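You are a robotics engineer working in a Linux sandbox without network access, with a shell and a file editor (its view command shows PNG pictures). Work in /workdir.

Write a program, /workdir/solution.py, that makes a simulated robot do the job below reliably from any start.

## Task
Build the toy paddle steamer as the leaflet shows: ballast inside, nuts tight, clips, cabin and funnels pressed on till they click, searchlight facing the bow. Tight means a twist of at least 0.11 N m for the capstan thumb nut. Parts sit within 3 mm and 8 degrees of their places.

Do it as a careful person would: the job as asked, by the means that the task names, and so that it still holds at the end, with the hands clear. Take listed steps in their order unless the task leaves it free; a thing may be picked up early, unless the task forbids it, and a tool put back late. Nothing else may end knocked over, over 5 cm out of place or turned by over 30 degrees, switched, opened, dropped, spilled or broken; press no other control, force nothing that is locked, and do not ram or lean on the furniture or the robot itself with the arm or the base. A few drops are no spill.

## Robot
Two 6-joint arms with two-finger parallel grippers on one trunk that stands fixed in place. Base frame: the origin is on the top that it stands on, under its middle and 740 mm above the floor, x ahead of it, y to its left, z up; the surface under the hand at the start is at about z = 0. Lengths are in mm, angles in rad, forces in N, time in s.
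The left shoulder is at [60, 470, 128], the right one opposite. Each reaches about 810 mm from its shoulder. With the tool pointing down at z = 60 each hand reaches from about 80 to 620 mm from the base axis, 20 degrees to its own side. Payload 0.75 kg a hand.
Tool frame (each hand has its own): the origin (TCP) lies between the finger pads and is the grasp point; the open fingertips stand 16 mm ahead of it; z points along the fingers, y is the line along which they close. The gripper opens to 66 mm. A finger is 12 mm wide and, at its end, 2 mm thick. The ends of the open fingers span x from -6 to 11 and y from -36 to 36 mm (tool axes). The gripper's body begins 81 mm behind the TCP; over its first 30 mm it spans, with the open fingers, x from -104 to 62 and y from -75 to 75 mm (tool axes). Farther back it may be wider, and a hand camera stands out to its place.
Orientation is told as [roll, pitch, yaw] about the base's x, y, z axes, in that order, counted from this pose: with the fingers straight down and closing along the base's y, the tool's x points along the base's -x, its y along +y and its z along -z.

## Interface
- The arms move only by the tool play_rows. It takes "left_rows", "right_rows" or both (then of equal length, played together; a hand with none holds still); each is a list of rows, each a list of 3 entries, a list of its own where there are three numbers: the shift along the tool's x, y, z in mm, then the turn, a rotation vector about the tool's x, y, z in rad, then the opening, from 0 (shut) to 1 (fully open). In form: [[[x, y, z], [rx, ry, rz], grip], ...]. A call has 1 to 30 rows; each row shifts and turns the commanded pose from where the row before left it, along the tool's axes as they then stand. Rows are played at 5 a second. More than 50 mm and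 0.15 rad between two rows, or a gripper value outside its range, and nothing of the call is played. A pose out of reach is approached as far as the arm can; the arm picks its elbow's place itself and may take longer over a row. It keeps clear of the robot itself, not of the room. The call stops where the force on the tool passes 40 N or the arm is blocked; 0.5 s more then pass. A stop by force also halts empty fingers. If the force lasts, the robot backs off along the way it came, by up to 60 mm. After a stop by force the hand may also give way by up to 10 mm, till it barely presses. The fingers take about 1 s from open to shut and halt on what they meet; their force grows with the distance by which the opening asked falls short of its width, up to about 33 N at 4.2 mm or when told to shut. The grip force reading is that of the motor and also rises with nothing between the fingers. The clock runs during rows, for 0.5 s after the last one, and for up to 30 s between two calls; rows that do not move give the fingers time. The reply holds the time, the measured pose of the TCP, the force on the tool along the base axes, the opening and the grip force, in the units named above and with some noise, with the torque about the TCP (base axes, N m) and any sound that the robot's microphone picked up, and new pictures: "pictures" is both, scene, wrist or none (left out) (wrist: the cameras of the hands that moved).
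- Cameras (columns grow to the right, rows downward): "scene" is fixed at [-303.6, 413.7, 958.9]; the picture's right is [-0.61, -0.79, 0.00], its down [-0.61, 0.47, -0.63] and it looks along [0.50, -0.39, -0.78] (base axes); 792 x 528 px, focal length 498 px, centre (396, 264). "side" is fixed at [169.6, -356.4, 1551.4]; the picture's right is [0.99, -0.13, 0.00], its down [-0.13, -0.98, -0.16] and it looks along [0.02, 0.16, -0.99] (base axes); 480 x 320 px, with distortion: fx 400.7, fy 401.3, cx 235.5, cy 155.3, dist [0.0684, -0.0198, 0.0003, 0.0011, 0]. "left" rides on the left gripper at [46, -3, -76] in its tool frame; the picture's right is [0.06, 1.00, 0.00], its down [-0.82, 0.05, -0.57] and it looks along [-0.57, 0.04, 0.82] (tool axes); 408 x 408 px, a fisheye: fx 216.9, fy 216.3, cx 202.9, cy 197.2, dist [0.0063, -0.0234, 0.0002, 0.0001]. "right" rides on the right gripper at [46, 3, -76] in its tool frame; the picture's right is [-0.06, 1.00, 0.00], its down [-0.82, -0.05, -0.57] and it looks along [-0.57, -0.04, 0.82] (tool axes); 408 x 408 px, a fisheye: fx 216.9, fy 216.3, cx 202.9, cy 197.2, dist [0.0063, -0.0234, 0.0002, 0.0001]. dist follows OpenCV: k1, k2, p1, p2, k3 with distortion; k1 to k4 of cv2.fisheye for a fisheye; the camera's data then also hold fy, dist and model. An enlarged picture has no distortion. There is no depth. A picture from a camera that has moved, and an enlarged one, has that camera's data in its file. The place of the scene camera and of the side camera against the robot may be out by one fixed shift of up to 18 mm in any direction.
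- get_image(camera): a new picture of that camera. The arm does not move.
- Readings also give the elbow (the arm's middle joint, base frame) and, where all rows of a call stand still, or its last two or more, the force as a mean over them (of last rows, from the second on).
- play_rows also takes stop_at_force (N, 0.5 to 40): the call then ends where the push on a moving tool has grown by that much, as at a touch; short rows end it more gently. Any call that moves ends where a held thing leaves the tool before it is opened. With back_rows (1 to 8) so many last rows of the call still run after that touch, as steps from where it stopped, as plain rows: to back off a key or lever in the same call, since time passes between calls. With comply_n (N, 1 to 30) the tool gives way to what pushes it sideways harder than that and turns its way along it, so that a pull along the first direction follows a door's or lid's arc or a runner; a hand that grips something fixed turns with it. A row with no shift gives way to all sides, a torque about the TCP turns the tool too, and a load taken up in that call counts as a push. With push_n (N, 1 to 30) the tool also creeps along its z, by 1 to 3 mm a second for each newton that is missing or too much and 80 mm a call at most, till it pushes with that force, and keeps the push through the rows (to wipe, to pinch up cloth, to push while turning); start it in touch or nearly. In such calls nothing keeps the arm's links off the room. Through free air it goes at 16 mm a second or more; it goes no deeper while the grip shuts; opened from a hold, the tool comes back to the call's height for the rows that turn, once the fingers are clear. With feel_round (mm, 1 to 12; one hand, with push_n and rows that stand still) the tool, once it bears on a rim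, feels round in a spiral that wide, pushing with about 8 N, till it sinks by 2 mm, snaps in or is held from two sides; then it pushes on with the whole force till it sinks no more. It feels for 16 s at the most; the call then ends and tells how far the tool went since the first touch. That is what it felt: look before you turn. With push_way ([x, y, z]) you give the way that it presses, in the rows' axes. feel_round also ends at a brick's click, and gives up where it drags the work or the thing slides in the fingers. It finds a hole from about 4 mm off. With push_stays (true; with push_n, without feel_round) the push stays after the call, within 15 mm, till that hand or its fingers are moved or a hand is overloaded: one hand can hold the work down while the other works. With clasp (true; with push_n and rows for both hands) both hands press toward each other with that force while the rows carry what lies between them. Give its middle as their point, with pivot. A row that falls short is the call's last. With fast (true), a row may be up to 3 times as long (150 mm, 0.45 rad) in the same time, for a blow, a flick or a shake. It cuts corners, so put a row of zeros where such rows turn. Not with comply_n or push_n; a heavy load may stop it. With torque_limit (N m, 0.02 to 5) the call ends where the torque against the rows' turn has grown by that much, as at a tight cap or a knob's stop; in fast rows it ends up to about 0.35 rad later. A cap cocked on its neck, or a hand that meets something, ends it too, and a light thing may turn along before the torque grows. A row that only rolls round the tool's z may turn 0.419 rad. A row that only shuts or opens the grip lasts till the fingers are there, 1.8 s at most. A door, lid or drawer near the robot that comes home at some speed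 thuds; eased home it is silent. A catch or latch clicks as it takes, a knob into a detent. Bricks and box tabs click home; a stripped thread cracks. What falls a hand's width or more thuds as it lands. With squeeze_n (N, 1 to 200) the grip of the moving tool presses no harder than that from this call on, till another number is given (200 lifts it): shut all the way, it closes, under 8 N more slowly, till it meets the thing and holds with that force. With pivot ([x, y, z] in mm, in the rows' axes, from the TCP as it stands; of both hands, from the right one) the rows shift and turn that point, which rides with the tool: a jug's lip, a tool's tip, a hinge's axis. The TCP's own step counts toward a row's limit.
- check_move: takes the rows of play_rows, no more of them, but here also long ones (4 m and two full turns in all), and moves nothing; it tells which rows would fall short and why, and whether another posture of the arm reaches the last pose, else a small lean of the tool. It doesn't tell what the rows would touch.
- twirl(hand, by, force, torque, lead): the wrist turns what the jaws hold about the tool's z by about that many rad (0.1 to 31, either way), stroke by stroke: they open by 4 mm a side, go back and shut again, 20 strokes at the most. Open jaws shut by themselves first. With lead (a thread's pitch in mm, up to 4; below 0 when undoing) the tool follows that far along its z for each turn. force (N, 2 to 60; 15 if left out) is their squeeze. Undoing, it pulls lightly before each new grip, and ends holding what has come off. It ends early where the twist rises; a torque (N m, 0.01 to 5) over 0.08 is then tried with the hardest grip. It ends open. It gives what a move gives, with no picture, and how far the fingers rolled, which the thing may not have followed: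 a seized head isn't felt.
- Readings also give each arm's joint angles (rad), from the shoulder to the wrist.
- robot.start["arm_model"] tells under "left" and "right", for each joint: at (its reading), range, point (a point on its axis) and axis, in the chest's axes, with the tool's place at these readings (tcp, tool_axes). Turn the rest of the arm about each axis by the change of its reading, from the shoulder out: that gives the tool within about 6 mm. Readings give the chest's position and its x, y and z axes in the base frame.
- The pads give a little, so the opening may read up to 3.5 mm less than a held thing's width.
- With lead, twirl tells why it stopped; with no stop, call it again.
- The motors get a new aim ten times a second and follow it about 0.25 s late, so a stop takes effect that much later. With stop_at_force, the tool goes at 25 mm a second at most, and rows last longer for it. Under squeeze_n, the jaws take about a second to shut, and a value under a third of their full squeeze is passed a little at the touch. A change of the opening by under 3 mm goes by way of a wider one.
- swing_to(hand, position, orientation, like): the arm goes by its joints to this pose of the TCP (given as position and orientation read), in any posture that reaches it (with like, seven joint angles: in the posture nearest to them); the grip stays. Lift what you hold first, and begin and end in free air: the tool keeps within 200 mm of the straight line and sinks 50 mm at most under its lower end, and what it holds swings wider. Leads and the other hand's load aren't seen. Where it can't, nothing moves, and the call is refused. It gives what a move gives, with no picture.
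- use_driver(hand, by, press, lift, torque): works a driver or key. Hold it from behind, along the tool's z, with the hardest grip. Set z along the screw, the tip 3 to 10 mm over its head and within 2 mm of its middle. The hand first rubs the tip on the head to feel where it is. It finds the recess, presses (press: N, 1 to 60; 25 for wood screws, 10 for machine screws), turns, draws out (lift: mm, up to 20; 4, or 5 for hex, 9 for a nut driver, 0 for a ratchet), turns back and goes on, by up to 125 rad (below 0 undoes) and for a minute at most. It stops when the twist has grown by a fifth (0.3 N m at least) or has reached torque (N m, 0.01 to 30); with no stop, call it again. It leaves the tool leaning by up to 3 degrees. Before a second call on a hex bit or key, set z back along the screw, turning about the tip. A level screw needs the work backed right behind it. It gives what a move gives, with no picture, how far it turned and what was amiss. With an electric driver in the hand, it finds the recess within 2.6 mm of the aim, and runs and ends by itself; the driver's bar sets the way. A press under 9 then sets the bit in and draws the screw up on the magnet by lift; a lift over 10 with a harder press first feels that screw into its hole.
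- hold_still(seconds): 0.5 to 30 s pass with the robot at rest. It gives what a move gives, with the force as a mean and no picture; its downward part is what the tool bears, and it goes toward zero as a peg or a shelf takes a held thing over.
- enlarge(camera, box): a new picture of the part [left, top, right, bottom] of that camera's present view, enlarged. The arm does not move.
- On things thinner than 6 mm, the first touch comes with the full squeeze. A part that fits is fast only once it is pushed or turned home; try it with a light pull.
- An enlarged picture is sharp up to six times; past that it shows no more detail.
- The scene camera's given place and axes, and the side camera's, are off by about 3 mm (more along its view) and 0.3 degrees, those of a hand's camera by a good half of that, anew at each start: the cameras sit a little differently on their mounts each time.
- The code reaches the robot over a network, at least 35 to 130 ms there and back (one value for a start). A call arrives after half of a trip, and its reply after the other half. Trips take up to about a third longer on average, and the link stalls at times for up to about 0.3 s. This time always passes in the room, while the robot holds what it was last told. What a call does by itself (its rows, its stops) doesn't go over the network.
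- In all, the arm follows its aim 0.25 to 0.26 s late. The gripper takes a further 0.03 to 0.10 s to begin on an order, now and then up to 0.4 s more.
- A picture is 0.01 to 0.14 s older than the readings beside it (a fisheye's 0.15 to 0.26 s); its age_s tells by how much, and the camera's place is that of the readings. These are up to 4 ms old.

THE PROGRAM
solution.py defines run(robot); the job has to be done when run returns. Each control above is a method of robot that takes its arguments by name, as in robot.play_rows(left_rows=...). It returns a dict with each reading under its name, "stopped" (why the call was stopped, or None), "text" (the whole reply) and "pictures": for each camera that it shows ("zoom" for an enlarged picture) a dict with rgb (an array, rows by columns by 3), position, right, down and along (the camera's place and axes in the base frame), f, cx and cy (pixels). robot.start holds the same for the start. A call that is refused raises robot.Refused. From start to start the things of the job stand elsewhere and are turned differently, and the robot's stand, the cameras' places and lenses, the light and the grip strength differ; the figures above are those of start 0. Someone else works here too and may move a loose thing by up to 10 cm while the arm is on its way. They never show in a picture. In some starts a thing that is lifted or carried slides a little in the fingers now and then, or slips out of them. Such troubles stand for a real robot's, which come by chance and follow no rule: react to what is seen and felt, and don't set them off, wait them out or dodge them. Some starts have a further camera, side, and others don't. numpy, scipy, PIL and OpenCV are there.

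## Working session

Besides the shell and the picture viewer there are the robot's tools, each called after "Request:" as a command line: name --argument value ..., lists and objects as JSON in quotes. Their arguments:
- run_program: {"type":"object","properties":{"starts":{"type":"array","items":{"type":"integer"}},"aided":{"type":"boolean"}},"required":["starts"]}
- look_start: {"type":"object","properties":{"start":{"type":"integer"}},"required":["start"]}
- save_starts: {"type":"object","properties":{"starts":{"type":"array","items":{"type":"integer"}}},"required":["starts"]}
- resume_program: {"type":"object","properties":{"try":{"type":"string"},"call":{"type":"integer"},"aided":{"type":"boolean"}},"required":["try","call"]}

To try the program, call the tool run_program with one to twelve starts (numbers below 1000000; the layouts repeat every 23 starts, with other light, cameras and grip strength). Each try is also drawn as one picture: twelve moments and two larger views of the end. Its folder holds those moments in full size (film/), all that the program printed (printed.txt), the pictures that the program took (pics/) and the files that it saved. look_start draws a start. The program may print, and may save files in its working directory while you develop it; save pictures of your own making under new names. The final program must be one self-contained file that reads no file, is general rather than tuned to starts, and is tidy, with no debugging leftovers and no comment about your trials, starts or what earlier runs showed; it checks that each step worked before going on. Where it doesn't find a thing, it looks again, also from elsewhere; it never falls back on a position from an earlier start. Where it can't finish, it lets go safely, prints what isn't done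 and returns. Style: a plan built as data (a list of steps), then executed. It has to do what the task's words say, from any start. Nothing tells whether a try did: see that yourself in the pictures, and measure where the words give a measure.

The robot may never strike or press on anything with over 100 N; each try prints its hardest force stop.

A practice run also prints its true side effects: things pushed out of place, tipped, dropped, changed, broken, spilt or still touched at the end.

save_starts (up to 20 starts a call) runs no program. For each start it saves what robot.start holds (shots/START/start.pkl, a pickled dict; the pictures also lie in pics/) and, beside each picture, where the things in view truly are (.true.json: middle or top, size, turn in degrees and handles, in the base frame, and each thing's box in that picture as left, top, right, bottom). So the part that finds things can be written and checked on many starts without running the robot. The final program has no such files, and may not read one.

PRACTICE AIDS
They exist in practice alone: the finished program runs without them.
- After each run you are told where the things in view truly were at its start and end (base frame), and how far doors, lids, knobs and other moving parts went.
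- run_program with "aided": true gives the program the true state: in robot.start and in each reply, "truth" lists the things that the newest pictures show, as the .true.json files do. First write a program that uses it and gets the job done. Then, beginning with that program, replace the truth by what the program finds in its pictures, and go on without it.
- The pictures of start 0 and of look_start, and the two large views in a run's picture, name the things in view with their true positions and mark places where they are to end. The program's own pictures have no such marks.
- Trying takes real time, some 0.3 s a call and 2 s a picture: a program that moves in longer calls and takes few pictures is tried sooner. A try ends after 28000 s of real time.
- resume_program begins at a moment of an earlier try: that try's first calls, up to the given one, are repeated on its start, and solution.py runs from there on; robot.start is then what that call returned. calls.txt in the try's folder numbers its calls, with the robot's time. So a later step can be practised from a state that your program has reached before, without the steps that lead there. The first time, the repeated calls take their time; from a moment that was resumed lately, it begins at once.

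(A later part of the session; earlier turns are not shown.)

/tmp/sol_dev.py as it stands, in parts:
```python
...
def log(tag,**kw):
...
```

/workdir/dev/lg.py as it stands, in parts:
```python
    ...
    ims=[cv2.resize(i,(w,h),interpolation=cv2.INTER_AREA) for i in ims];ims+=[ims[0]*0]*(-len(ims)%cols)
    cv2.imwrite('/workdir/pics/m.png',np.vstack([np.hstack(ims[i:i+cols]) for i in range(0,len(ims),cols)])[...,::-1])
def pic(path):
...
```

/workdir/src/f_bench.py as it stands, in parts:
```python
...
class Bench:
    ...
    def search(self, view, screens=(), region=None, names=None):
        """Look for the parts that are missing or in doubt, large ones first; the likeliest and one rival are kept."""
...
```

```bash
cd /workdir; ls runs/049_start114 runs/049_start114/film; ls runs/049_start114/pics | wc -l; ls runs/049_start114/pics | sed -n '1,6p;400,406p'; sed -n '1,3p;700,705p' runs/049_start114/calls.txt; cat src/h_job.py
```

```text
runs/049_start114:
calls.txt
film
film.png
pics
printed.txt
solution.py

runs/049_start114/film:
00_0s.png
01_69s.png
02_214s.png
03_416s.png
04_710s.png
05_1077s.png
06_1405s.png
07_1881s.png
08_2116s.png
09_2367s.png
10_2821s.png
11_3093s.png
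1272
000_left.json
000_left.png
000_right.json
000_right.png
000_scene.json
000_scene.png
1299_zoom.png
1300_zoom.json
1300_zoom.png
1301_zoom.json
1301_zoom.png
1302_zoom.json
1302_zoom.png
1 5.3 s play_rows
2 7.3 s play_rows
3 7.5 s get_image
700 1133.7 s play_rows
701 1136.0 s play_rows
702 1136.1 s get_image
703 1141.2 s play_rows
704 1141.3 s get_image
705 1141.4 s enlarge


# ---------------------------------------------------------------- the job

ROLLS = {"pennant": (-5, 0, 5), "searchlight": range(-30, 31, 6)}   # turns to try for parts that roll between the pads
LANDMARKS = ("hull", "deck", "cabin", "funnel", "wheelhouse", "roof")   # the parts by which the boat is followed
ABOARD = 20.0   # a part higher than this is on the boat, where it may be perched on anything


class Missing(Trouble):
    """A thing is not where it was last seen."""

    def __init__(self, thing):
        super().__init__(f"the {thing.name} is not where it was")
        self.thing = thing


def levelled(T, z=None):
    return at(T[0, 3], T[1, 3], T[2, 3] if z is None else z, yaw_of(T))


def nearest_variant(name, T, like):
    """Pose T, turned to the one of its look-alike yaws that is nearest to another pose's."""
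    order, turn = KINDS[name].order, yaw_of(inv(T) @ like)
    return T @ at(yaw=turn - wrap(turn, 2 * PI / order) if order else turn)


class Workplace:
    """The robot at its bench: moves the arms about and keeps track of the things."""

    def __init__(self, robot):
        self.robot, self.bench = Listening(robot), Bench()
        self.arms = [Arm(self.robot, side) for side in ("left", "right")]
        self.scene_shift, self.hull = np.zeros(3), Thing("hull", at())
        self.hull.place = at()
        self.held, self.holder, self.in_hand, self.held_width = None, None, None, 0.0

    # -- moving

    def parking(self, arm, reach=240):
        return arm.chain.solve(pose(arm.chain.shoulder * [1, 1, 0] + [reach, -10 * np.sign(arm.chain.shoulder[1]), 280], DOWNWARD))

    def park(self, arm, reach=240):
        if np.abs(arm.q - self.parking(arm, reach)).max() > 0.15:
            self.drive(arm, self.parking(arm, reach))

    def make_way(self, middle, radius):
        """Park both arms where they hide least of a round patch from the fixed camera."""
        fixed, patch = View(self.robot.start["pictures"]["scene"]), TABLE[norm(TABLE - middle * [1, 1, 0]) < radius][::9] + 30 * UP
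        for arm in self.arms:
            self.park(arm, max((240, 330, 420), key=lambda reach: in_sight(
                fixed, patch, arm.links(self.parking(arm, reach))).mean() - reach / 3000))

    def load(self):
        """Balls in the tool's frame that cover the held part."""
        return np.c_[apply(self.in_hand, self.held.mesh.spots[:80]), np.full(80, 2.0)]

    def drive(self, arm, q, leeway=20):
        if arm.chain.room(q) < -0.05:
            raise Trouble("a pose is out of reach")
        for near_enough in (10, 20, 30):
            stopped = arm.follow(self.bench.route(arm, q, self.load() if self.holder is arm else None, leeway), rest=2)
            self.check_hold()
            if stopped:
                raise Trouble(f"the {arm.side} arm was stopped: {stopped}")
            if norm(gap(arm.tool, arm.chain.forward(q))[:3]) < near_enough:
                return
        raise Balked(f"the {arm.side} arm does not get to where it is sent")

    def travel(self, arm, q, leeway=20):
        for other in self.arms:
            if other is not arm:
                self.park(other)
        self.drive(arm, q, leeway)

    def check_hold(self):
        if self.held and self.holder.width < self.held_width - 6.5:
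            raise Lost(f"the {self.held.name} slipped out of the fingers")

    # -- seeing

    def scene_view(self, middle, radius):
        """The table as the fixed camera sees it, pieced together from enlargements."""
        self.make_way(middle, radius)
        whole = View(self.robot.picture("scene"))
        pixels = whole.project(TABLE[12:-12:4, 8:-8:4].reshape(-1, 3) + 20 * UP)
        rgb, (width, height) = cv2.resize(whole.rgb, None, fx=4, fy=4, interpolation=cv2.INTER_CUBIC), whole.size
        for i, j in np.unique(pixels[whole.shows(pixels)] // (whole.size // 4), axis=0).astype(int):
            box = np.array([i, j, i + 1, j + 1]) * np.tile(whole.size // 4, 2)
            zoom = self.robot.picture("scene", box.tolist())
            rgb[j * height:(j + 1) * height, i * width:(i + 1) * width] = zoom["rgb"]
        view = View({**zoom, "rgb": rgb, "cx": zoom["cx"] + i * width, "cy": zoom["cy"] + j * height})
        view.T[:3, 3] += self.scene_shift
        view.fingers = [(POLE, at())] + [link for arm in self.arms for link in arm.links(arm.q)]
        view.balance()
        return view

    def spot_hull(self):
        """A picture of the fixed camera that shows the bare hull, and the hull's pose in it."""
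        for y, radius in (0, 240), (130, 120), (-130, 120):
            scene = self.scene_view(np.array([320, y, 0]), radius)
            for hull in hunt(scene, "hull", [], scene.fingers, (np.array([300, 0]), 280)):
                log("spot", score=hull.score, at=hull.T[:3, 3])  # dev
                if hull.score > 0.25:
                    return scene, Fit([scene.crop(hull.middle, 210).shrunk(1.5)], alone(hull.mesh), hull.T, firmness(20, 12, 0.3, 3),
                                      screens=scene.fingers, reach=(8, 5, 3, 2, 1.5)).T
        raise Trouble("the hull is not in sight")

    def survey(self):
        """Find the hull and calibrate the arms on it, anew if it was moved meanwhile; then find the parts."""
        scene, seen = self.spot_hull()
        self.bench.things = [self.hull] + hunt(scene, "leaflet", [], scene.fingers, (np.array([600, 0]), 220))[:1]
        for _ in range(3):
            self.hull.T, before = levelled(seen, 0), seen
            calibrated = self.calibrate()
            scene, seen = self.spot_hull()
            log("hull", moved=gap(before, seen), calibrated=calibrated)  # dev
            if calibrated and norm(gap(before, seen)[:2]) < 4 and abs(gap(before, seen)[5]) < DEG:
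                break
        else:
            raise Trouble("the hands' cameras do not make out the hull")
        self.scene_shift = self.hull.T[:3, 3] - seen[:3, 3]
        scene.T[:3, 3] += self.scene_shift
        self.bench.things = [self.hull]
        for name, middle in (("leaflet", (600, 0)), ("hull tray", (330, 330)), ("fittings tray", (330, -370))):
            self.bench.things += hunt(scene, name, self.bench.things, scene.fingers, region=(np.array(middle), 200))[:1]
        for thing in self.bench.things:
            thing.T, thing.score = levelled(thing.T, 0), 1.0
        for tray in self.bench.named("fittings tray"):
            self.bench.walls = tray.T[:2, 3] + ALCOVE
        self.bench.search(scene, scene.fingers)
        self.bench.mark_bare(scene, scene.fingers)
        log("scene", view=scene.shrunk(2), things=self.bench.things)  # dev
        self.sweep(self.bench.unexplained(12, 4) & (TABLE[..., 0] >= 0))
        self.bench.mark_clutter()

    def calibrate(self):
        """Look at the hull from varied postures of each arm. Returns whether enough of the pictures were of use."""
        calibration = Calibration(self.arms, self.hull)
        for arm in self.arms:
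            arm.offsets = np.zeros(6)
        for arm in self.arms:
            towards = unit((arm.chain.shoulder - self.hull.T[:3, 3]) * [1, 1, 0])
            options, leans = (np.concatenate(v) for v in zip(*[
                self.bench.viewpoints(arm, self.hull.T[:3, 3] + 40 * UP + shift * towards, 230) for shift in (10, 60)]))
            chosen = [options[np.argmin(norm(options - arm.q) + 5 * leans)]]
            while len(chosen) < 8:
                apart = norm((options[:, None] - np.array(chosen)) * [1, 1, 1, 1, 1, 0.45]).min(axis=1)
                chosen.append(options[np.argmax(apart)])
            woods = []
            for q in chosen[:1] + sorted(chosen[1:5], key=lambda q: q[5]) + chosen[5:]:
                self.travel(arm, q)
                view = arm.look()
                if calibration.add(arm, view):
                    woods.append(view.balance())
                log("calibrate", view=view, side=arm.side, T=self.hull.T, offsets=arm.offsets / DEG, good=len(woods))  # dev
                if len(woods) == 5:
                    break
            if len(woods) < 3:
                return False
            arm.wood = np.median(woods, axis=0)
        return True

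    def inspect(self, point, radius=115):
        """Look down on a place with a hand's camera and search it for parts."""
        options = []
        for arm in self.arms:
            for distance in (290, 240):
                for q, lean in zip(*self.bench.viewpoints(arm, point, distance)):
                    options.append((3 * lean + 0.15 * norm(q - arm.q) + (distance < 290) + 0.001 * norm(point - arm.chain.shoulder),
                                    arm.side, tuple(q), arm))
        for *_, q, arm in sorted(options)[:12:3]:
            try:
                self.travel(arm, np.array(q), leeway=8)
            except NoWay:
                continue
            view = arm.look(point[None], radius)
            self.bench.search(view, view.fingers, (point, 1.4 * radius))
            self.bench.mark_bare(view, view.fingers)
            log("inspect", view=view, side=arm.side, point=point, things=self.bench.things)  # dev
            return

    def sweep(self, cells, until_found=None):
        """Inspect those of these cells that were not seen bare and the parts in doubt, or all until a part is found."""
        reach = np.min([norm(TABLE[..., :2] - arm.chain.shoulder[:2]) for arm in self.arms], axis=0)
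        cells = cells & (reach < 700) & self.bench.on_table(TABLE, 40, 10)
        for leaflet in self.bench.named("leaflet"):
            local = apply(inv(leaflet.T), TABLE)
            cells &= (local[..., 0] < -5) | (np.abs(local[..., 1]) > 220)
        done = np.zeros_like(cells)
        for _ in range(40):
            todo = cells if until_found else cells & ~self.bench.bare
            todo = cv2.morphologyEx(todo.astype(np.uint8), cv2.MORPH_OPEN, np.ones((4, 4))) > 0
            for thing in self.bench.loose():
                todo |= (norm(TABLE[..., :2] - thing.middle[:2]) < 40) & (thing.score < SURE) & (thing.name in self.bench.wanted())
            todo = (todo & ~done).astype(np.float32)
            if not todo.any() or (until_found and not self.bench.lacks(until_found)):
                break
            ways = [norm(TABLE - arm.tool[:3, 3]) + 400 * (np.abs(arm.q - self.parking(arm)).max() < 0.15) for arm in self.arms]
            worth = cv2.GaussianBlur(todo, (0, 0), 12) ** 0.3 - np.min(ways, axis=0) / 2000
            point = TABLE.reshape(-1, 3)[np.argmax(np.where(cv2.GaussianBlur(todo, (0, 0), 8) > 0.002, worth, -9))]
            point = TABLE[(todo > 0) & (norm(TABLE - point) < max(110, norm(TABLE[todo > 0] - point).min() + 20))].mean(axis=0)
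            self.inspect(point)
            done |= norm(TABLE - point) < 112

    def refine(self, view, name, T, screens):
        """A loose part's pose from a close picture: it stands level on its floor unless the picture shows otherwise."""
        mesh, reach = MESHES[name], (4, 2.5, 1.5, 0.8, 0.5)
        floor = floor_level(T[:3, 3], self.bench.things)
        perched = KINDS[name].perch and T[2, 3] > floor + KINDS[name].perch / 2
        resting = grounded(mesh, T, floor) if on_its_side(name, T) else levelled(T, floor + perched * KINDS[name].perch)
        fit = Fit([view], alone(mesh), T, firmness(10, 0.8, 0.4, 10), resting, screens, reach)
        if fit.support < 0.9 or T[2, 3] > ABOARD:
            free = Fit([view], alone(mesh), T, firmness(10, 3, 8, 10), screens=screens, reach=reach)
            if free.support > fit.support + 0.08 and (T[2, 3] > ABOARD or -4 < apply(free.T, mesh.points)[:, 2].min() - floor < 10):
                fit = free
        paint, _ = paint_match(view, mesh, fit.T, screens)
        sunken = T[2, 3] <= ABOARD and apply(fit.T, mesh.points)[:, 2].min() < floor - 7
        return Thing(name, fit.T, 0.0 if sunken else min(fit.support, fit.all_round, 1.0) * (0.4 + 0.6 * paint))

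    def locate(self, arm, thing, margin=25):
        """Measure a loose part's pose with a hand's camera."""
        view = arm.look(apply(thing.T, thing.mesh.points), margin)
        others = [other for other in self.bench.things if other is not thing and other.score >= SURE]
        screens = view.fingers + self.bench.screens([thing])
        guesses = [thing] + [guess for lying in {False, bool(KINDS[thing.name].falls)}
                             for guess in hunt(view, thing.name, others, view.fingers, (thing.middle, margin + 10), lying)[:2]]
        best = max((self.refine(view, thing.name, guess.T, screens) for guess in guesses), key=lambda found: found.score)
        log("locate", view=view, name=thing.name, T=best.T, score=best.score, moved=gap(thing.T, nearest_variant(thing.name, best.T, thing.T)))  # dev
        if best.score < 0.5:
            raise Missing(thing)
        thing.T, thing.score = nearest_variant(thing.name, best.T, thing.T), max(best.score, thing.score, SURE)

    def look_about(self, name, near):
        """Search for a kind of part near a point, with the fixed camera, and among its look-alikes."""
        bench = self.bench
        if near is not None:
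            self.inspect(near * [1, 1, 0], 135)
        if name in bench.wanted():
            known = bench.loose()
            scene = self.scene_view(np.array([320, 0, 0]), 600) if near is None else self.scene_view(near, 130)
            bench.search(scene, scene.fingers, names=[name])
            for thing in set(bench.loose()) - set(known):
                thing.score = min(thing.score, DOUBTFUL)
        alike = [thing for thing in bench.loose() if KINDS[thing.name].paint == KINDS[name].paint]
        for thing in sorted(alike, key=lambda thing: (thing.name != name, thing.score)):
            if bench.lacks(name):
                thing.score = min(thing.score, DOUBTFUL)
                self.inspect(thing.middle * [1, 1, 0])

    def find_again(self, name, near=None):
        """Search for a kind of part where it is likeliest, then on its side as well, then all over the table."""
        bench = self.bench
        self.look_about(name, near)
        if bench.lacks(name) and KINDS[name].falls and name not in bench.toppled:
            bench.toppled.append(name)
            self.look_about(name, near)
        if bench.lacks(name):
            self.sweep(np.ones_like(bench.bare), name)

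    def held_body(self):
        return [(self.held.mesh, self.holder.tool @ self.in_hand)] if self.held else []

    def see_held(self, view, screens=()):
        """Measure how the part sits in the fingers; it may have slid or tipped between the pads."""
        arm, mesh, screens = self.holder, self.held.mesh, view.fingers + list(screens)
        T = arm.tool @ self.in_hand
        if self.held.name == "pennant":
            T = flag_turned(view, T, screens, 70)
        pads = arm.tool @ at(3, 0, FINGER_LENGTH - KINDS[self.held.name].deep)

        def fitted(start, spreads, reach=(1.5, 1, 0.6, 0.4)):
            return Fit([view], alone(mesh), start, firmness_in(pads, start[:3, 3], spreads), screens=screens, reach=reach)

        def rating(fit):
            slid = inv(pads) @ fit.T @ inv(T) @ pads
            paint, _ = paint_match(view, mesh, fit.T, screens)
            return (fit.support * min(fit.seen / max(still.seen, 1), 1) * (1 + paint) / 2
                    - 0.008 * norm(slid[:3, 3]) - 0.003 * norm(rotvec(slid)) / DEG)

        firmly = 0.7, 0.4, 0.5, 0.7, 1.0, 1.5
        fit = still = fitted(T, firmly)
        if still.support < 0.95 and self.held.name in ROLLS:
            starts = [pose(y * pads[:3, 1]) @ T @ at(yaw=yaw * DEG) for y in (-1.3, 0, 1.3) for yaw in ROLLS[self.held.name]]
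            fit = still = max((fitted(start, firmly) for start in starts), key=rating)
        if still.support < 0.93:
            starts = [pads @ pose((x, 0, z), rot([0, pitch * DEG, 0])) @ inv(pads) @ T
                      for x in (-4, 0, 4) for z in (-5, 0, 5) for pitch in (-9, 0, 9)]
            rough = max((fitted(start, (3, 0.5, 3, 1.5, 6, 3), (3, 2, 1, 0.6)) for start in starts), key=rating)
            slid = fitted(rough.T, (1.5, 0.4, 1.5, 1, 3, 1.5))
            fit = slid if rating(slid) > rating(still) + 0.03 else still
        log("held", view=view, name=self.held.name, T=fit.T, support=[still.support, fit.support], seen=fit.seen, tool=arm.tool, moved=gap(self.in_hand, inv(arm.tool) @ fit.T))  # dev
        if fit.support > 0.4:
            self.in_hand = inv(arm.tool) @ fit.T

    def move_boat(self, T):
        for thing in self.bench.things:
            if thing.place is not None:
                thing.T = T @ thing.place

    def match_boat(self, view, T, reach=(5, 3, 2, 1.2, 0.8)):
        """Fit the boat, as far as it is built, to a picture: how well it is borne out, and its pose."""
        aboard = [thing for thing in self.bench.things if thing.place is not None]
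        base = [(thing.mesh, thing.place) for thing in aboard if thing.name in LANDMARKS]
        screens = [(thing.mesh, T @ thing.place) for thing in aboard if thing.name not in LANDMARKS]
        screens += view.fingers + self.held_body() + self.bench.screens(aboard)
        fit = Fit([view], base, T, firmness(8, 2, 0.35, 2), levelled(T, 0), screens, reach, 600)
        return fit.support * min(fit.seen / 60, 1.0), fit.T

    def see_boat(self, arm, strays=((6, 3 * DEG), (14, 7 * DEG))):
        """Follow the boat, which slides easily, with a hand's camera. Returns whether it was made out."""
        view = arm.look()
        best, T = self.match_boat(view, self.hull.T)
        for shift, turn in strays:
            if best < 0.7:
                tried = [self.match_boat(view, self.hull.T @ at(x, y, 0, yaw)) for x, y in circle(shift, 6) for yaw in (-turn, 0, turn)]
                best, T = max([(best, T)] + [(support - 0.08, T) for support, T in tried], key=lambda item: item[0])
        log("boat", view=view, T=T, support=best, moved=gap(self.hull.T, T), things=[t for t in self.bench.things if t.place is not None])  # dev
        if best > 0.5:
            self.move_boat(T)
        return best > 0.5

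    def boat_in(self, scene):
        """How well the fixed camera's picture bears out the boat near where it was, and its pose."""
        boat = joined([(thing.mesh, thing.place) for thing in self.bench.things if thing.place is not None])
        bare = ~boat.hides(apply(inv(self.hull.T), scene.T[:3, 3]), boat.spots)
        boat.spots, boat.spot_normals, boat.spot_paint = boat.spots[bare], boat.spot_normals[bare], boat.spot_paint[bare]
        guesses = [T for rank in slide(scene, boat, [self.hull.T @ at(yaw=yaw * DEG) for yaw in range(-90, 91, 4)], 150, 3, 3)
                   for _, T in rank]
        return max((self.match_boat(scene.crop(apply(T, boat.middle), 210).shrunk(1.5), T, (8, 5, 3, 2, 1.5))
                    for T in [self.hull.T] + guesses), key=lambda item: item[0])

    def find_boat(self):
        """Search for the boat with the fixed camera."""
        scene = self.scene_view(self.hull.middle, 180)
        best, T = self.boat_in(scene)
        log("findboat", view=scene.crop(self.hull.middle, 300), support=best, moved=gap(self.hull.T, T), things=[Thing(t.name, T @ t.place) for t in self.bench.things if t.place is not None])  # dev
        if best < 0.45:
            raise Trouble("the boat is not in sight")
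        self.move_boat(levelled(T, 0))

    def peek_at_boat(self, arm, over):
        """Measure the boat's pose from both sides of a tool pose from which the held part hides it."""
        sightings = []
        for side in (1, -1):
            for aside, rise in ((100, 5), (100, 30), (80, 45)):
                T = lifted(over, rise) @ at(y=side * aside)
                q = arm.chain.solve(T)
                if arm.chain.room(q) > 0.05 and self.bench.margins(T, np.r_[hand_balls(FULL_OPENING), self.load()]).min() > 15:
                    self.travel(arm, q)
                    if self.see_boat(arm, strays=()):
                        sightings.append(self.hull.T)
                    break
        if sightings:
            self.move_boat(nudged(sightings[0], gap(sightings[0], sightings[-1]) / 2))
        return bool(sightings)
```

View /workdir/runs/049_start114/film.png

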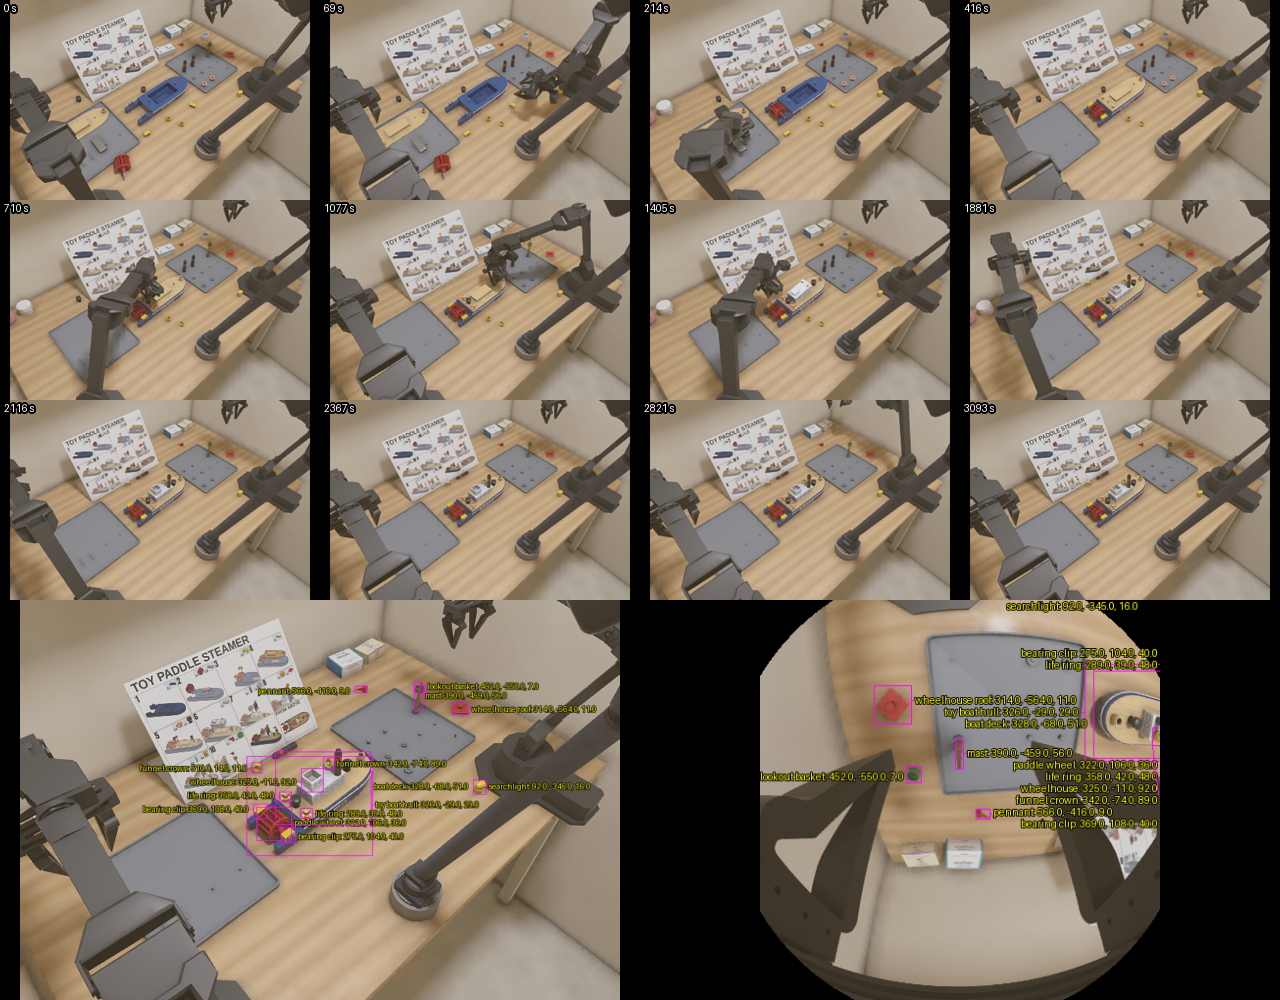

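```bash
cd /workdir; cat > dev/mp.py <<'E'
# mp.py folder c0 c1 [cols] [size] : montage of the program's pictures between two calls
import sys,glob,re,cv2,numpy as np
f,c0,c1=sys.argv[1],int(sys.argv[2]),int(sys.argv[3]);cols=int(sys.argv[4]) if len(sys.argv)>4 else 10;S=int(sys.argv[5]) if len(sys.argv)>5 else 160
T={int(l.split()[0]):float(l.split()[1]) for l in open(f'/workdir/runs/{f}/calls.txt') if l[0].isdigit()}
ims=[]
for p in sorted(glob.glob(f'/workdir/runs/{f}/pics/*.png'),key=lambda p:int(p.split('/')[-1].split('_')[0])):
    c=int(p.split('/')[-1].split('_')[0])
    if c0<=c<=c1:
        im=cv2.imread(p)
        if im.shape[1]>im.shape[0]*1.2 and 'all' not in sys.argv: continue
        im=cv2.resize(im,(S,S),interpolation=cv2.INTER_AREA);cv2.putText(im,f'{c} {T.get(c,0):.0f}s',(2,12),0,.42,(0,255,255),1,cv2.LINE_AA);ims.append(im)
ims+=[np.zeros_like(ims[0])]*(-len(ims)%cols)
cv2.imwrite('/workdir/pics/m.png',np.vstack([np.hstack(ims[i:i+cols]) for i in range(0,len(ims),cols)]));print(len(ims))
E
awk '$2>1330 && !a {print; a=1} $2>1700 && !b {print; b=1} $2>1900 && !c {print; c=1}' runs/049_start114/calls.txt; python3 dev/mp.py 049_start114 850 1080 10 160
```

```text
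821 1330.2 s play_rows
1046 1701.1 s play_rows
1185 1901.2 s play_rows
50
```

View /workdir/pics/m.png

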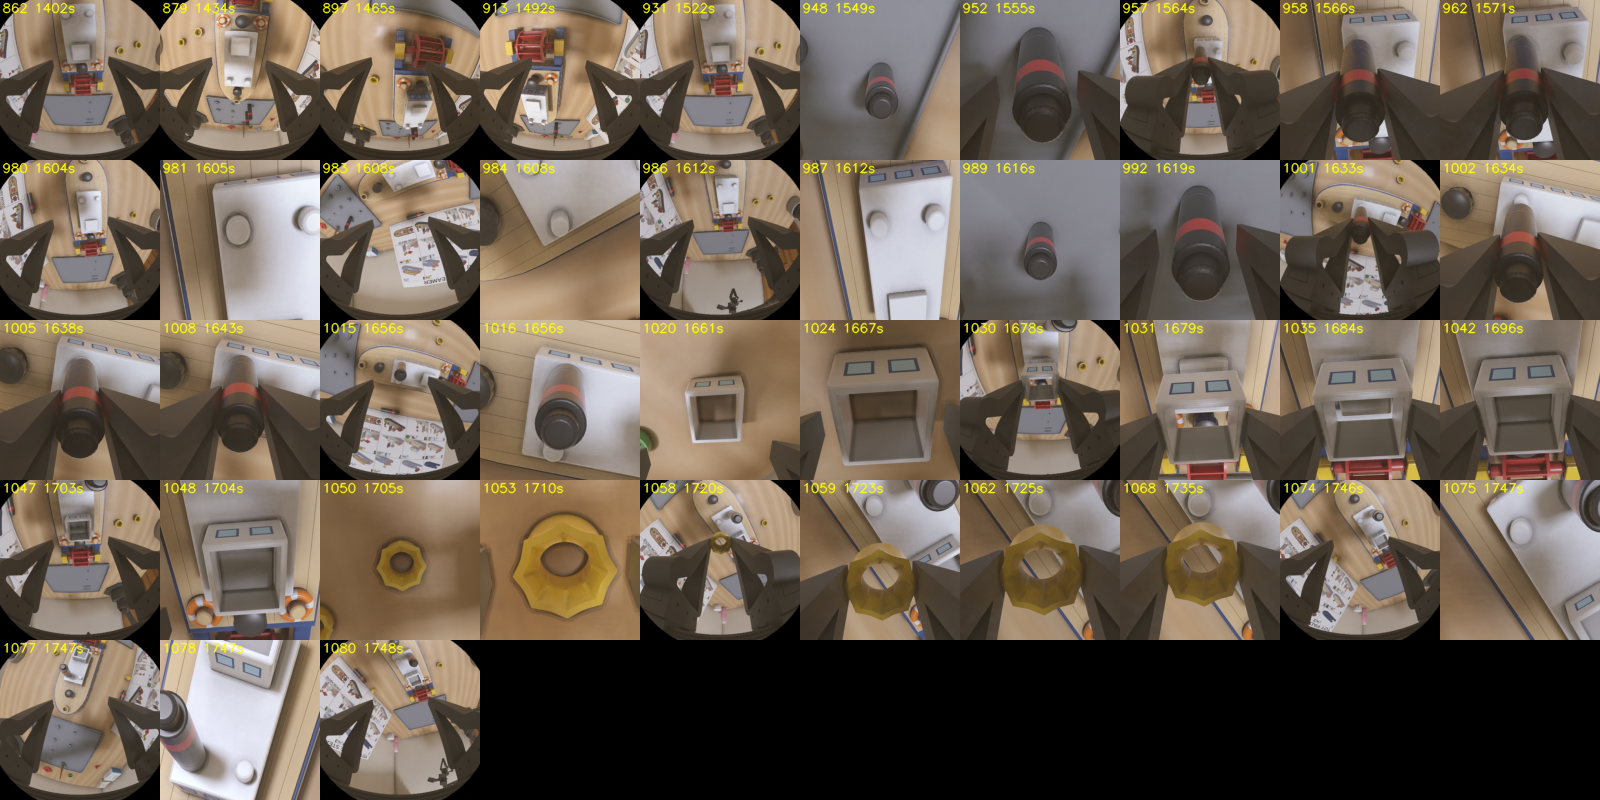

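```bash
cd /workdir; python3 dev/mp.py 049_start114 735 987 7 228; sed -n '955,982p' runs/049_start114/calls.txt | awk '{printf "%s:%s:%s ",$1,$2,substr($4,1,4)}'; echo; sed -n '745,812p' runs/049_start114/calls.txt | awk '{printf "%s:%s:%s ",$1,$2,substr($4,1,4)}'
```

```text
35
955:1562.2:play 956:1563.6:play 957:1563.8:enla 958:1565.6:play 959:1567.2:play 960:1569.1:play 961:1569.2:enla 962:1571.0:play 963:1572.2:play 964:1574.1:play 965:1581.9:play 966:1585.5:play 967:1585.7:get_ 968:1585.9:enla 969:1587.9:play 970:1589.8:play 971:1591.4:play 972:1591.5:enla 973:1593.3:play 974:1594.9:play 975:1596.4:play 976:1597.8:play 977:1599.3:play 978:1601.6:play 979:1601.7:enla 980:1603.9:play 981:1605.2:play 982:1607.0:play 
745:1192.2:play 746:1193.4:play 747:1195.2:play 748:1196.3:play 749:1196.5:get_ 750:1196.6:enla 751:1198.4:play 752:1199.4:play 753:1199.5:get_ 754:1201.4:play 755:1203.1:play 756:1205.0:play 757:1206.8:play 758:1208.4:play 759:1210.3:play 760:1212.3:play 761:1214.4:play 762:1215.6:play 763:1217.5:play 764:1219.3:play 765:1223.8:play 766:1227.7:play 767:1229.1:play 768:1229.3:get_ 769:1232.3:play 770:1234.2:play 771:1235.8:play 772:1237.7:play 773:1239.1:play 774:1241.0:play 775:1242.4:play 776:1244.1:play 777:1245.9:play 778:1248.0:play 779:1250.0:play 780:1251.3:play 781:1253.1:play 782:1255.0:play 783:1257.1:play 784:1258.1:play 785:1258.3:get_ 786:1261.3:play 787:1262.9:play 788:1264.6:play 789:1266.0:play 790:1267.9:play 791:1269.5:play 792:1271.4:play 793:1273.2:play 794:1275.3:play 795:1277.3:play 796:1278.6:play 797:1280.4:play 798:1282.3:play 799:1286.2:play 800:1290.7:play 801:1292.3:play 802:1293.4:play 803:1293.5:get_ 804:1295.4:play 805:1297.2:play 806:1298.9:play 807:1300.7:play 808:1302.6:play 809:1304.2:play 810:1306.1:play 811:1308.2:play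 812:1310.2:play 
```

View /workdir/pics/m.png

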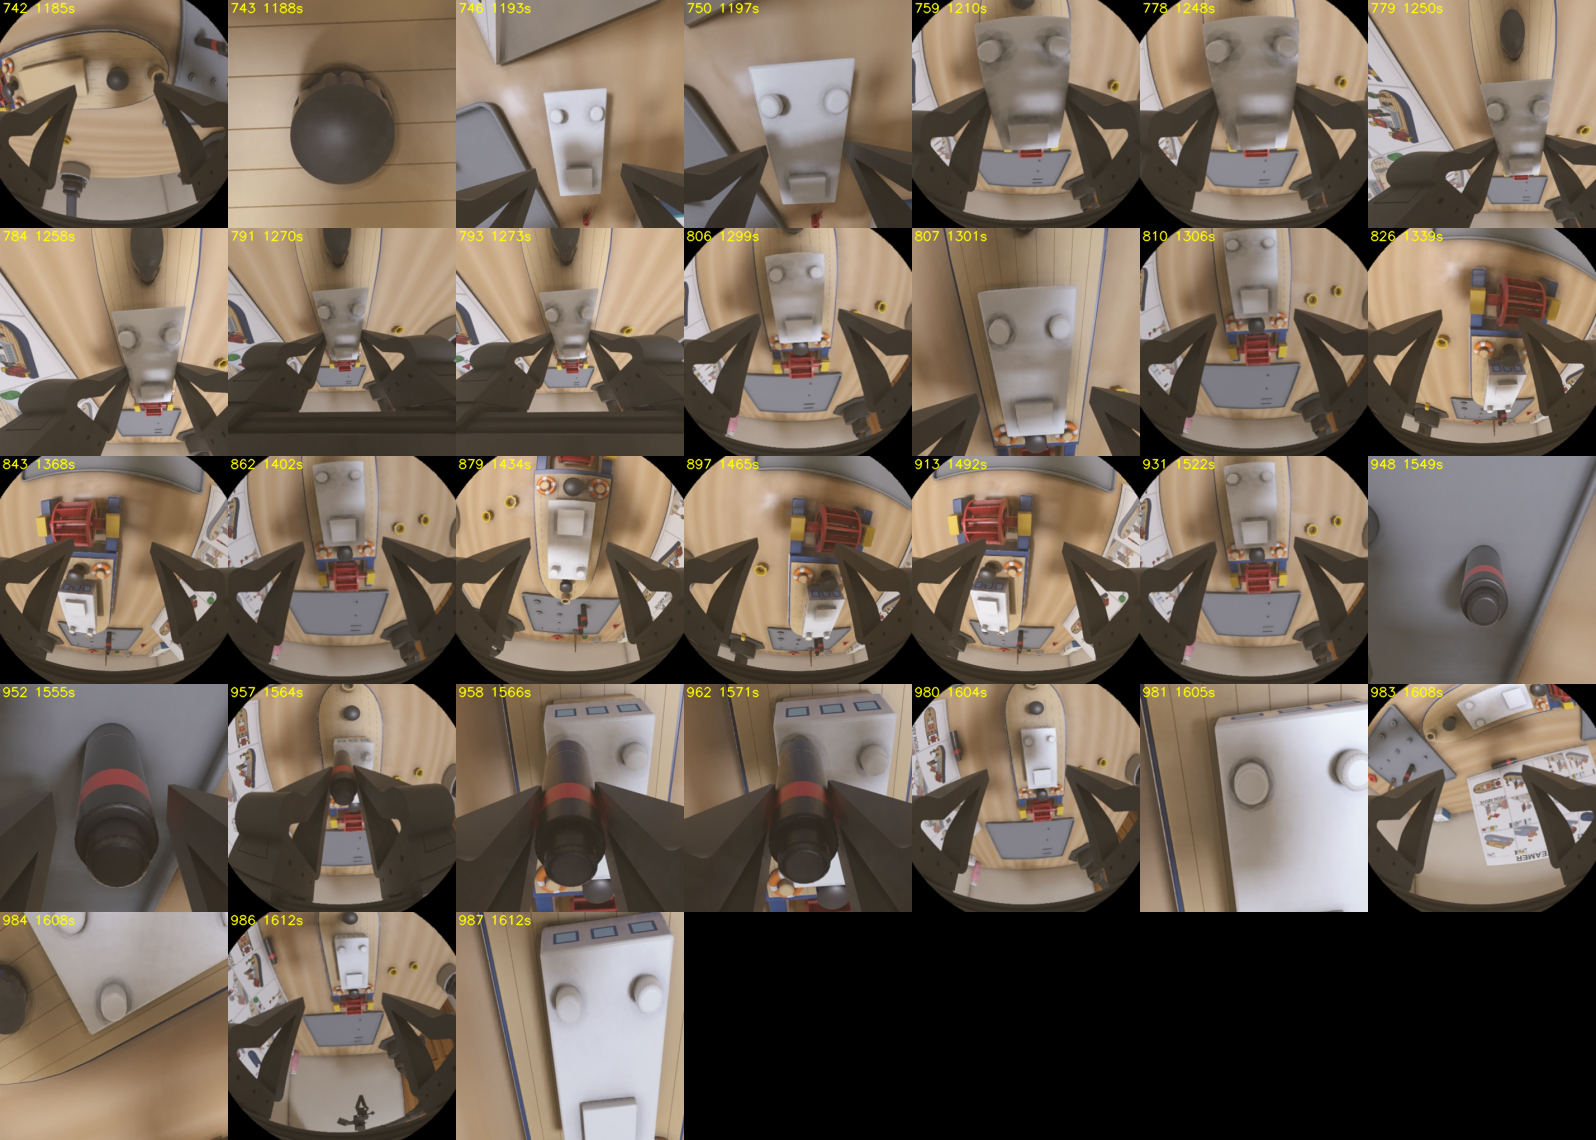

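```bash
cd /workdir; cat > dev/k32.py <<'E'
import re,glob,collections,numpy as np
left=collections.defaultdict(list);seat=collections.defaultdict(list);noclick=[]
for f in sorted(glob.glob('/workdir/runs/*_start*/log.txt')):
    r=int(f.split('/')[-2][:3])
    if r<24 or 32<=r<=46: continue
    step=None;S=[];P=[]
    def flush():
        if step and step.split()[-1] in('clip','cabin','funnel') and S:
            n=step.split()[-1];seat[n].append((max(s*p for s,p in S),max(S,key=lambda x:x[0]*x[1]),f.split('/')[-2]))
            if P and not P[-1][1]: noclick.append((f.split('/')[-2],step,P[-2:]))
    for l in open(f):
        w=l.split()
        if l.startswith('=='): flush();step=' '.join(w[3:-6]);S=[];P=[];continue
        if not l.startswith('#') or len(w)<5: continue
        if w[3]=='press':
            v=float(re.search(r'left=(\S+)',l).group(1));P.append((v,'heard=snap' in l))
            if 'heard=snap' in l: left[step.split()[-1]].append(v)
        if w[3]=='seat': S.append((float(re.search(r'support=(\S+)',l).group(1)),float(re.search(r'paint=(\S+)',l).group(1))))
    flush()
for n,v in left.items(): print(n,len(v),np.round(np.sort(v)[[0,1,2,len(v)//2,-5,-4,-3,-2,-1]],1))
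for n,v in seat.items(): print(n,len(v),[(x[1],x[2]) for x in sorted(v)[:5]])
print(noclick)
E
python3 dev/k32.py
```

```text
clip 162 [-3.6 -3.1 -3.  -0.2  2.6  2.9  4.7  8.9 14.5]
cabin 76 [-2.4 -2.2 -2.   0.2  1.6  1.6  1.7  1.9  2.2]
funnel 152 [-1.8 -1.6 -1.3  0.4  2.   2.   2.2  2.2  2.5]
clip 163 [((0.98, 0.57), '047_start102'), ((0.69, 0.9), '024_start29'), ((0.99, 0.77), '025_start33'), ((0.88, 0.92), '028_start54'), ((0.9, 0.93), '025_start30')]
cabin 76 [((0.7, 0.98), '028_start43'), ((0.79, 0.92), '025_start32'), ((0.81, 0.94), '047_start101'), ((0.82, 0.95), '028_start85'), ((0.85, 0.94), '026_start47')]
funnel 154 [((0.94, 0.59), '047_start105'), ((0.95, 0.59), '025_start24'), ((0.95, 0.59), '026_start59'), ((0.91, 0.62), '047_start105'), ((0.93, 0.62), '047_start99')]
[('024_start29', 'starboard clip', [(4.01, False), (2.67, False)]), ('031_start87', 'starboard funnel', [(0.06, False), (0.06, False)]), ('047_start104', 'port funnel', [(-0.64, False), (-0.64, False)])]
```

```bash
cd /workdir; sed -n 196,238p src/f_bench.py; tail -12 runs/049_start116/calls.txt | tr '\n' ';'; echo; sed -n '940,957p;972,993p' runs/049_start114/calls.txt | awk '{printf "%s:%s:%s ",$1,$2,substr($4,1,4)}'; echo; sed -n 1,27p dev/logs.py | cut -c1-200
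```

```text
    def route(self, arm, goal, load, leeway):
        """Joint angles from here to the goal, as low as leaves room for the hand and what it carries.

        Where no way has all the room that is wanted, the best may fall short of it by the leeway.
        """
        balls = hand_balls(FULL_OPENING)
        balls = balls if load is None else np.r_[balls, load]
        start, best = arm.q, None
        ends = self.margins(arm.chain.forward(np.array([start, goal])), balls).min(axis=1)
        for swing_in, height, pull_in in itertools.product((0, 1), (0, 150, 190, 230, 270, 310, 350), (1.0, 0.8, 1.4)):
            corners = [raised(arm.chain, q, height, pull_in) for q in (start, goal)]
            inward = [q + (np.clip(q[0], *sorted(-np.sign(arm.chain.shoulder[1]) * np.array([0.35, 1.0]))) - q[0]) * np.eye(6)[0]
                      for q in corners]
            corners = [start, corners[0], *inward * swing_in, corners[1], goal]
            legs = [steps(arm.chain, a, b) for a, b in zip(corners, corners[1:])]
            path = np.concatenate([steps(arm.chain, a, b, 0.5) for a, b in zip(corners, corners[1:])])
            tools = arm.chain.forward(path)
            away = norm(tools[:, None, :2, 3] - arm.chain.forward(np.array([start, goal]))[:, :2, 3])
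            lowest = (tools[:, 2:3, :3] @ balls[:, :3].T)[:, 0].min(axis=1) + tools[:, 2, 3]
            needed = np.minimum(np.min(ends - 4 + 0.5 * away, axis=1), 25)
            spare = min(np.min(self.margins(tools, balls).min(axis=1) - needed),
                        np.min(lowest - np.minimum(1.2 * away.min(axis=1), 100)),
                        3 * (self.elbow_room(arm, path).min() - min(self.elbow_room(arm, np.array([start, goal])).min() - 2, 10)))
            if best is None or spare > best[0]:
                best = spare, np.concatenate([np.r_[leg, leg[-1:]] for leg, a in zip(legs, corners) if norm(leg[-1] - a) > 1e-6] or legs)
            if spare >= 0:
                break
        if best[0] < 0: log("route", spare=best[0], start=start, goal=goal, side=arm.side)  # dev
        if best[0] < -leeway:
            raise NoWay("there is no clear way for the arm")
        return best[1]

    def viewpoints(self, arm, point, distance, leans=(0, 15, -15, 30, -30, 45, -45)):
        """Joint angles from which the hand's camera sees a point beyond the fingertips, and their leans."""
        turns = [(yaw, lean * DEG) for lean in leans for yaw in np.arange(16) * PI / 8]
        stand_off = at(*(-arm.mount[:3, 3] - distance * unit(np.array([-0.08, 0, 1]))))
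        tools = np.array([at(*point, yaw) @ pose(axes=rot([0, lean, 0]) @ DOWNWARD) @ stand_off for yaw, lean in turns])
        q = arm.chain.solve(tools)
        fit = np.flatnonzero((arm.chain.room(q) > 0.08) & (self.elbow_room(arm, q) > 15))
        fit = fit[self.margins(tools[fit], hand_balls(FULL_OPENING)).min(axis=1) > 30] if len(fit) else fit
        return q[fit], np.abs(turns)[fit, 1]

    def relay_spots(self, thing, arms):
1096 1651.0 s play_rows;1097 1652.6 s play_rows;1098 1653.5 s play_rows;1099 1654.5 s play_rows;1100 1655.4 s play_rows;1101 1656.4 s play_rows;1102 1657.3 s play_rows;1103 1658.3 s play_rows;1104 1659.2 s play_rows;1105 1660.2 s play_rows;1106 1661.1 s play_rows;1107 1664.7 s play_rows;
940:1536.1:enla 941:1538.2:play 942:1540.1:play 943:1540.2:enla 944:1541.8:play 945:1544.1:play 946:1544.2:enla 947:1546.4:play 948:1548.6:play 949:1549.9:play 950:1551.1:play 951:1553.2:play 952:1554.6:play 953:1554.8:get_ 954:1555.0:enla 955:1562.2:play 956:1563.6:play 957:1563.8:enla 972:1591.5:enla 973:1593.3:play 974:1594.9:play 975:1596.4:play 976:1597.8:play 977:1599.3:play 978:1601.6:play 979:1601.7:enla 980:1603.9:play 981:1605.2:play 982:1607.0:play 983:1608.3:play 984:1608.4:get_ 985:1608.6:enla 986:1612.0:play 987:1612.2:enla 988:1614.0:play 989:1616.0:play 990:1616.2:enla 991:1617.7:play 992:1618.9:play 993:1620.8:play 
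import pickle,time,traceback,os,sys
np.set_printoptions(precision=2,suppress=True,linewidth=200)
STATE=dict(calls=0,t=0.0)
def say(*a):
    with open('log.txt','a') as f: print(*a,file=f)
class Counted:
    def __init__(s,robot): s._r=robot
    def __getattr__(s,k):
        v=getattr(s._r,k)
        if not callable(v) or k=='Refused': return v
        def call(**kw):
            STATE['calls']+=1;r=v(**kw);STATE['t']=r.get('time_s',STATE['t'])
            if r.get('stopped'): say('   STOPPED',k,r['stopped'][:150],[(x,r[x]) for x in r if x.endswith(('position','_force','angles')) and x[:5] in('left_','right') and 'grasp' not in x and (x[:4] 
            extra=[l for l in r.get('text','').splitlines() if (k in('play_rows',) or l.startswith('heard')) and not l.startswith(('left_','right_','time_s','chest','left joints allow','right joints a
            if extra: say('   TEXT',' / '.join(extra)[:300],k,STATE['calls'])
            return r
        return call
def log(tag,**kw):
    line=' '.join(f'{k}={(np.array(v).round(2).tolist() if isinstance(v,(np.ndarray,list,float,tuple)) else v)}'.replace(', ',',') for k,v in kw.items() if k not in('view','things','T','tool','held'))
    if 'things' in kw: kw['things']=[(t.name,t.T,t.score) for t in kw['things']]
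    if 'view' in kw:
        v=kw['view'];kw['view']={k:x for k,x in v.__dict__.items() if k not in('rgb','cache','fingers','robot')}
        kw['view']['fingerT']=[T for _,T in getattr(v,'fingers',[])]
        kw['view']['jpg']=cv2.imencode('.jpg',v.rgb[...,::-1],[cv2.IMWRITE_JPEG_QUALITY,96,cv2.IMWRITE_JPEG_SAMPLING_FACTOR,cv2.IMWRITE_JPEG_SAMPLING_FACTOR_444])[1]
    STATE['n']=STATE.get('n',-1)+1
    say(f"#{STATE['n']} t{STATE['t']:.0f} c{STATE['calls']} {tag} {line}")
    with open('log.pkl','ab') as f: pickle.dump((tag,kw),f)
```

Request:
save_starts --starts '[114,116]'

```text
shots/114: start.pkl, pics/000_scene.true.json, pics/000_right.true.json, pics/000_left.true.json, pics/000_side.true.json
shots/116: start.pkl, pics/000_scene.true.json, pics/000_right.true.json, pics/000_left.true.json, pics/000_side.true.json
```

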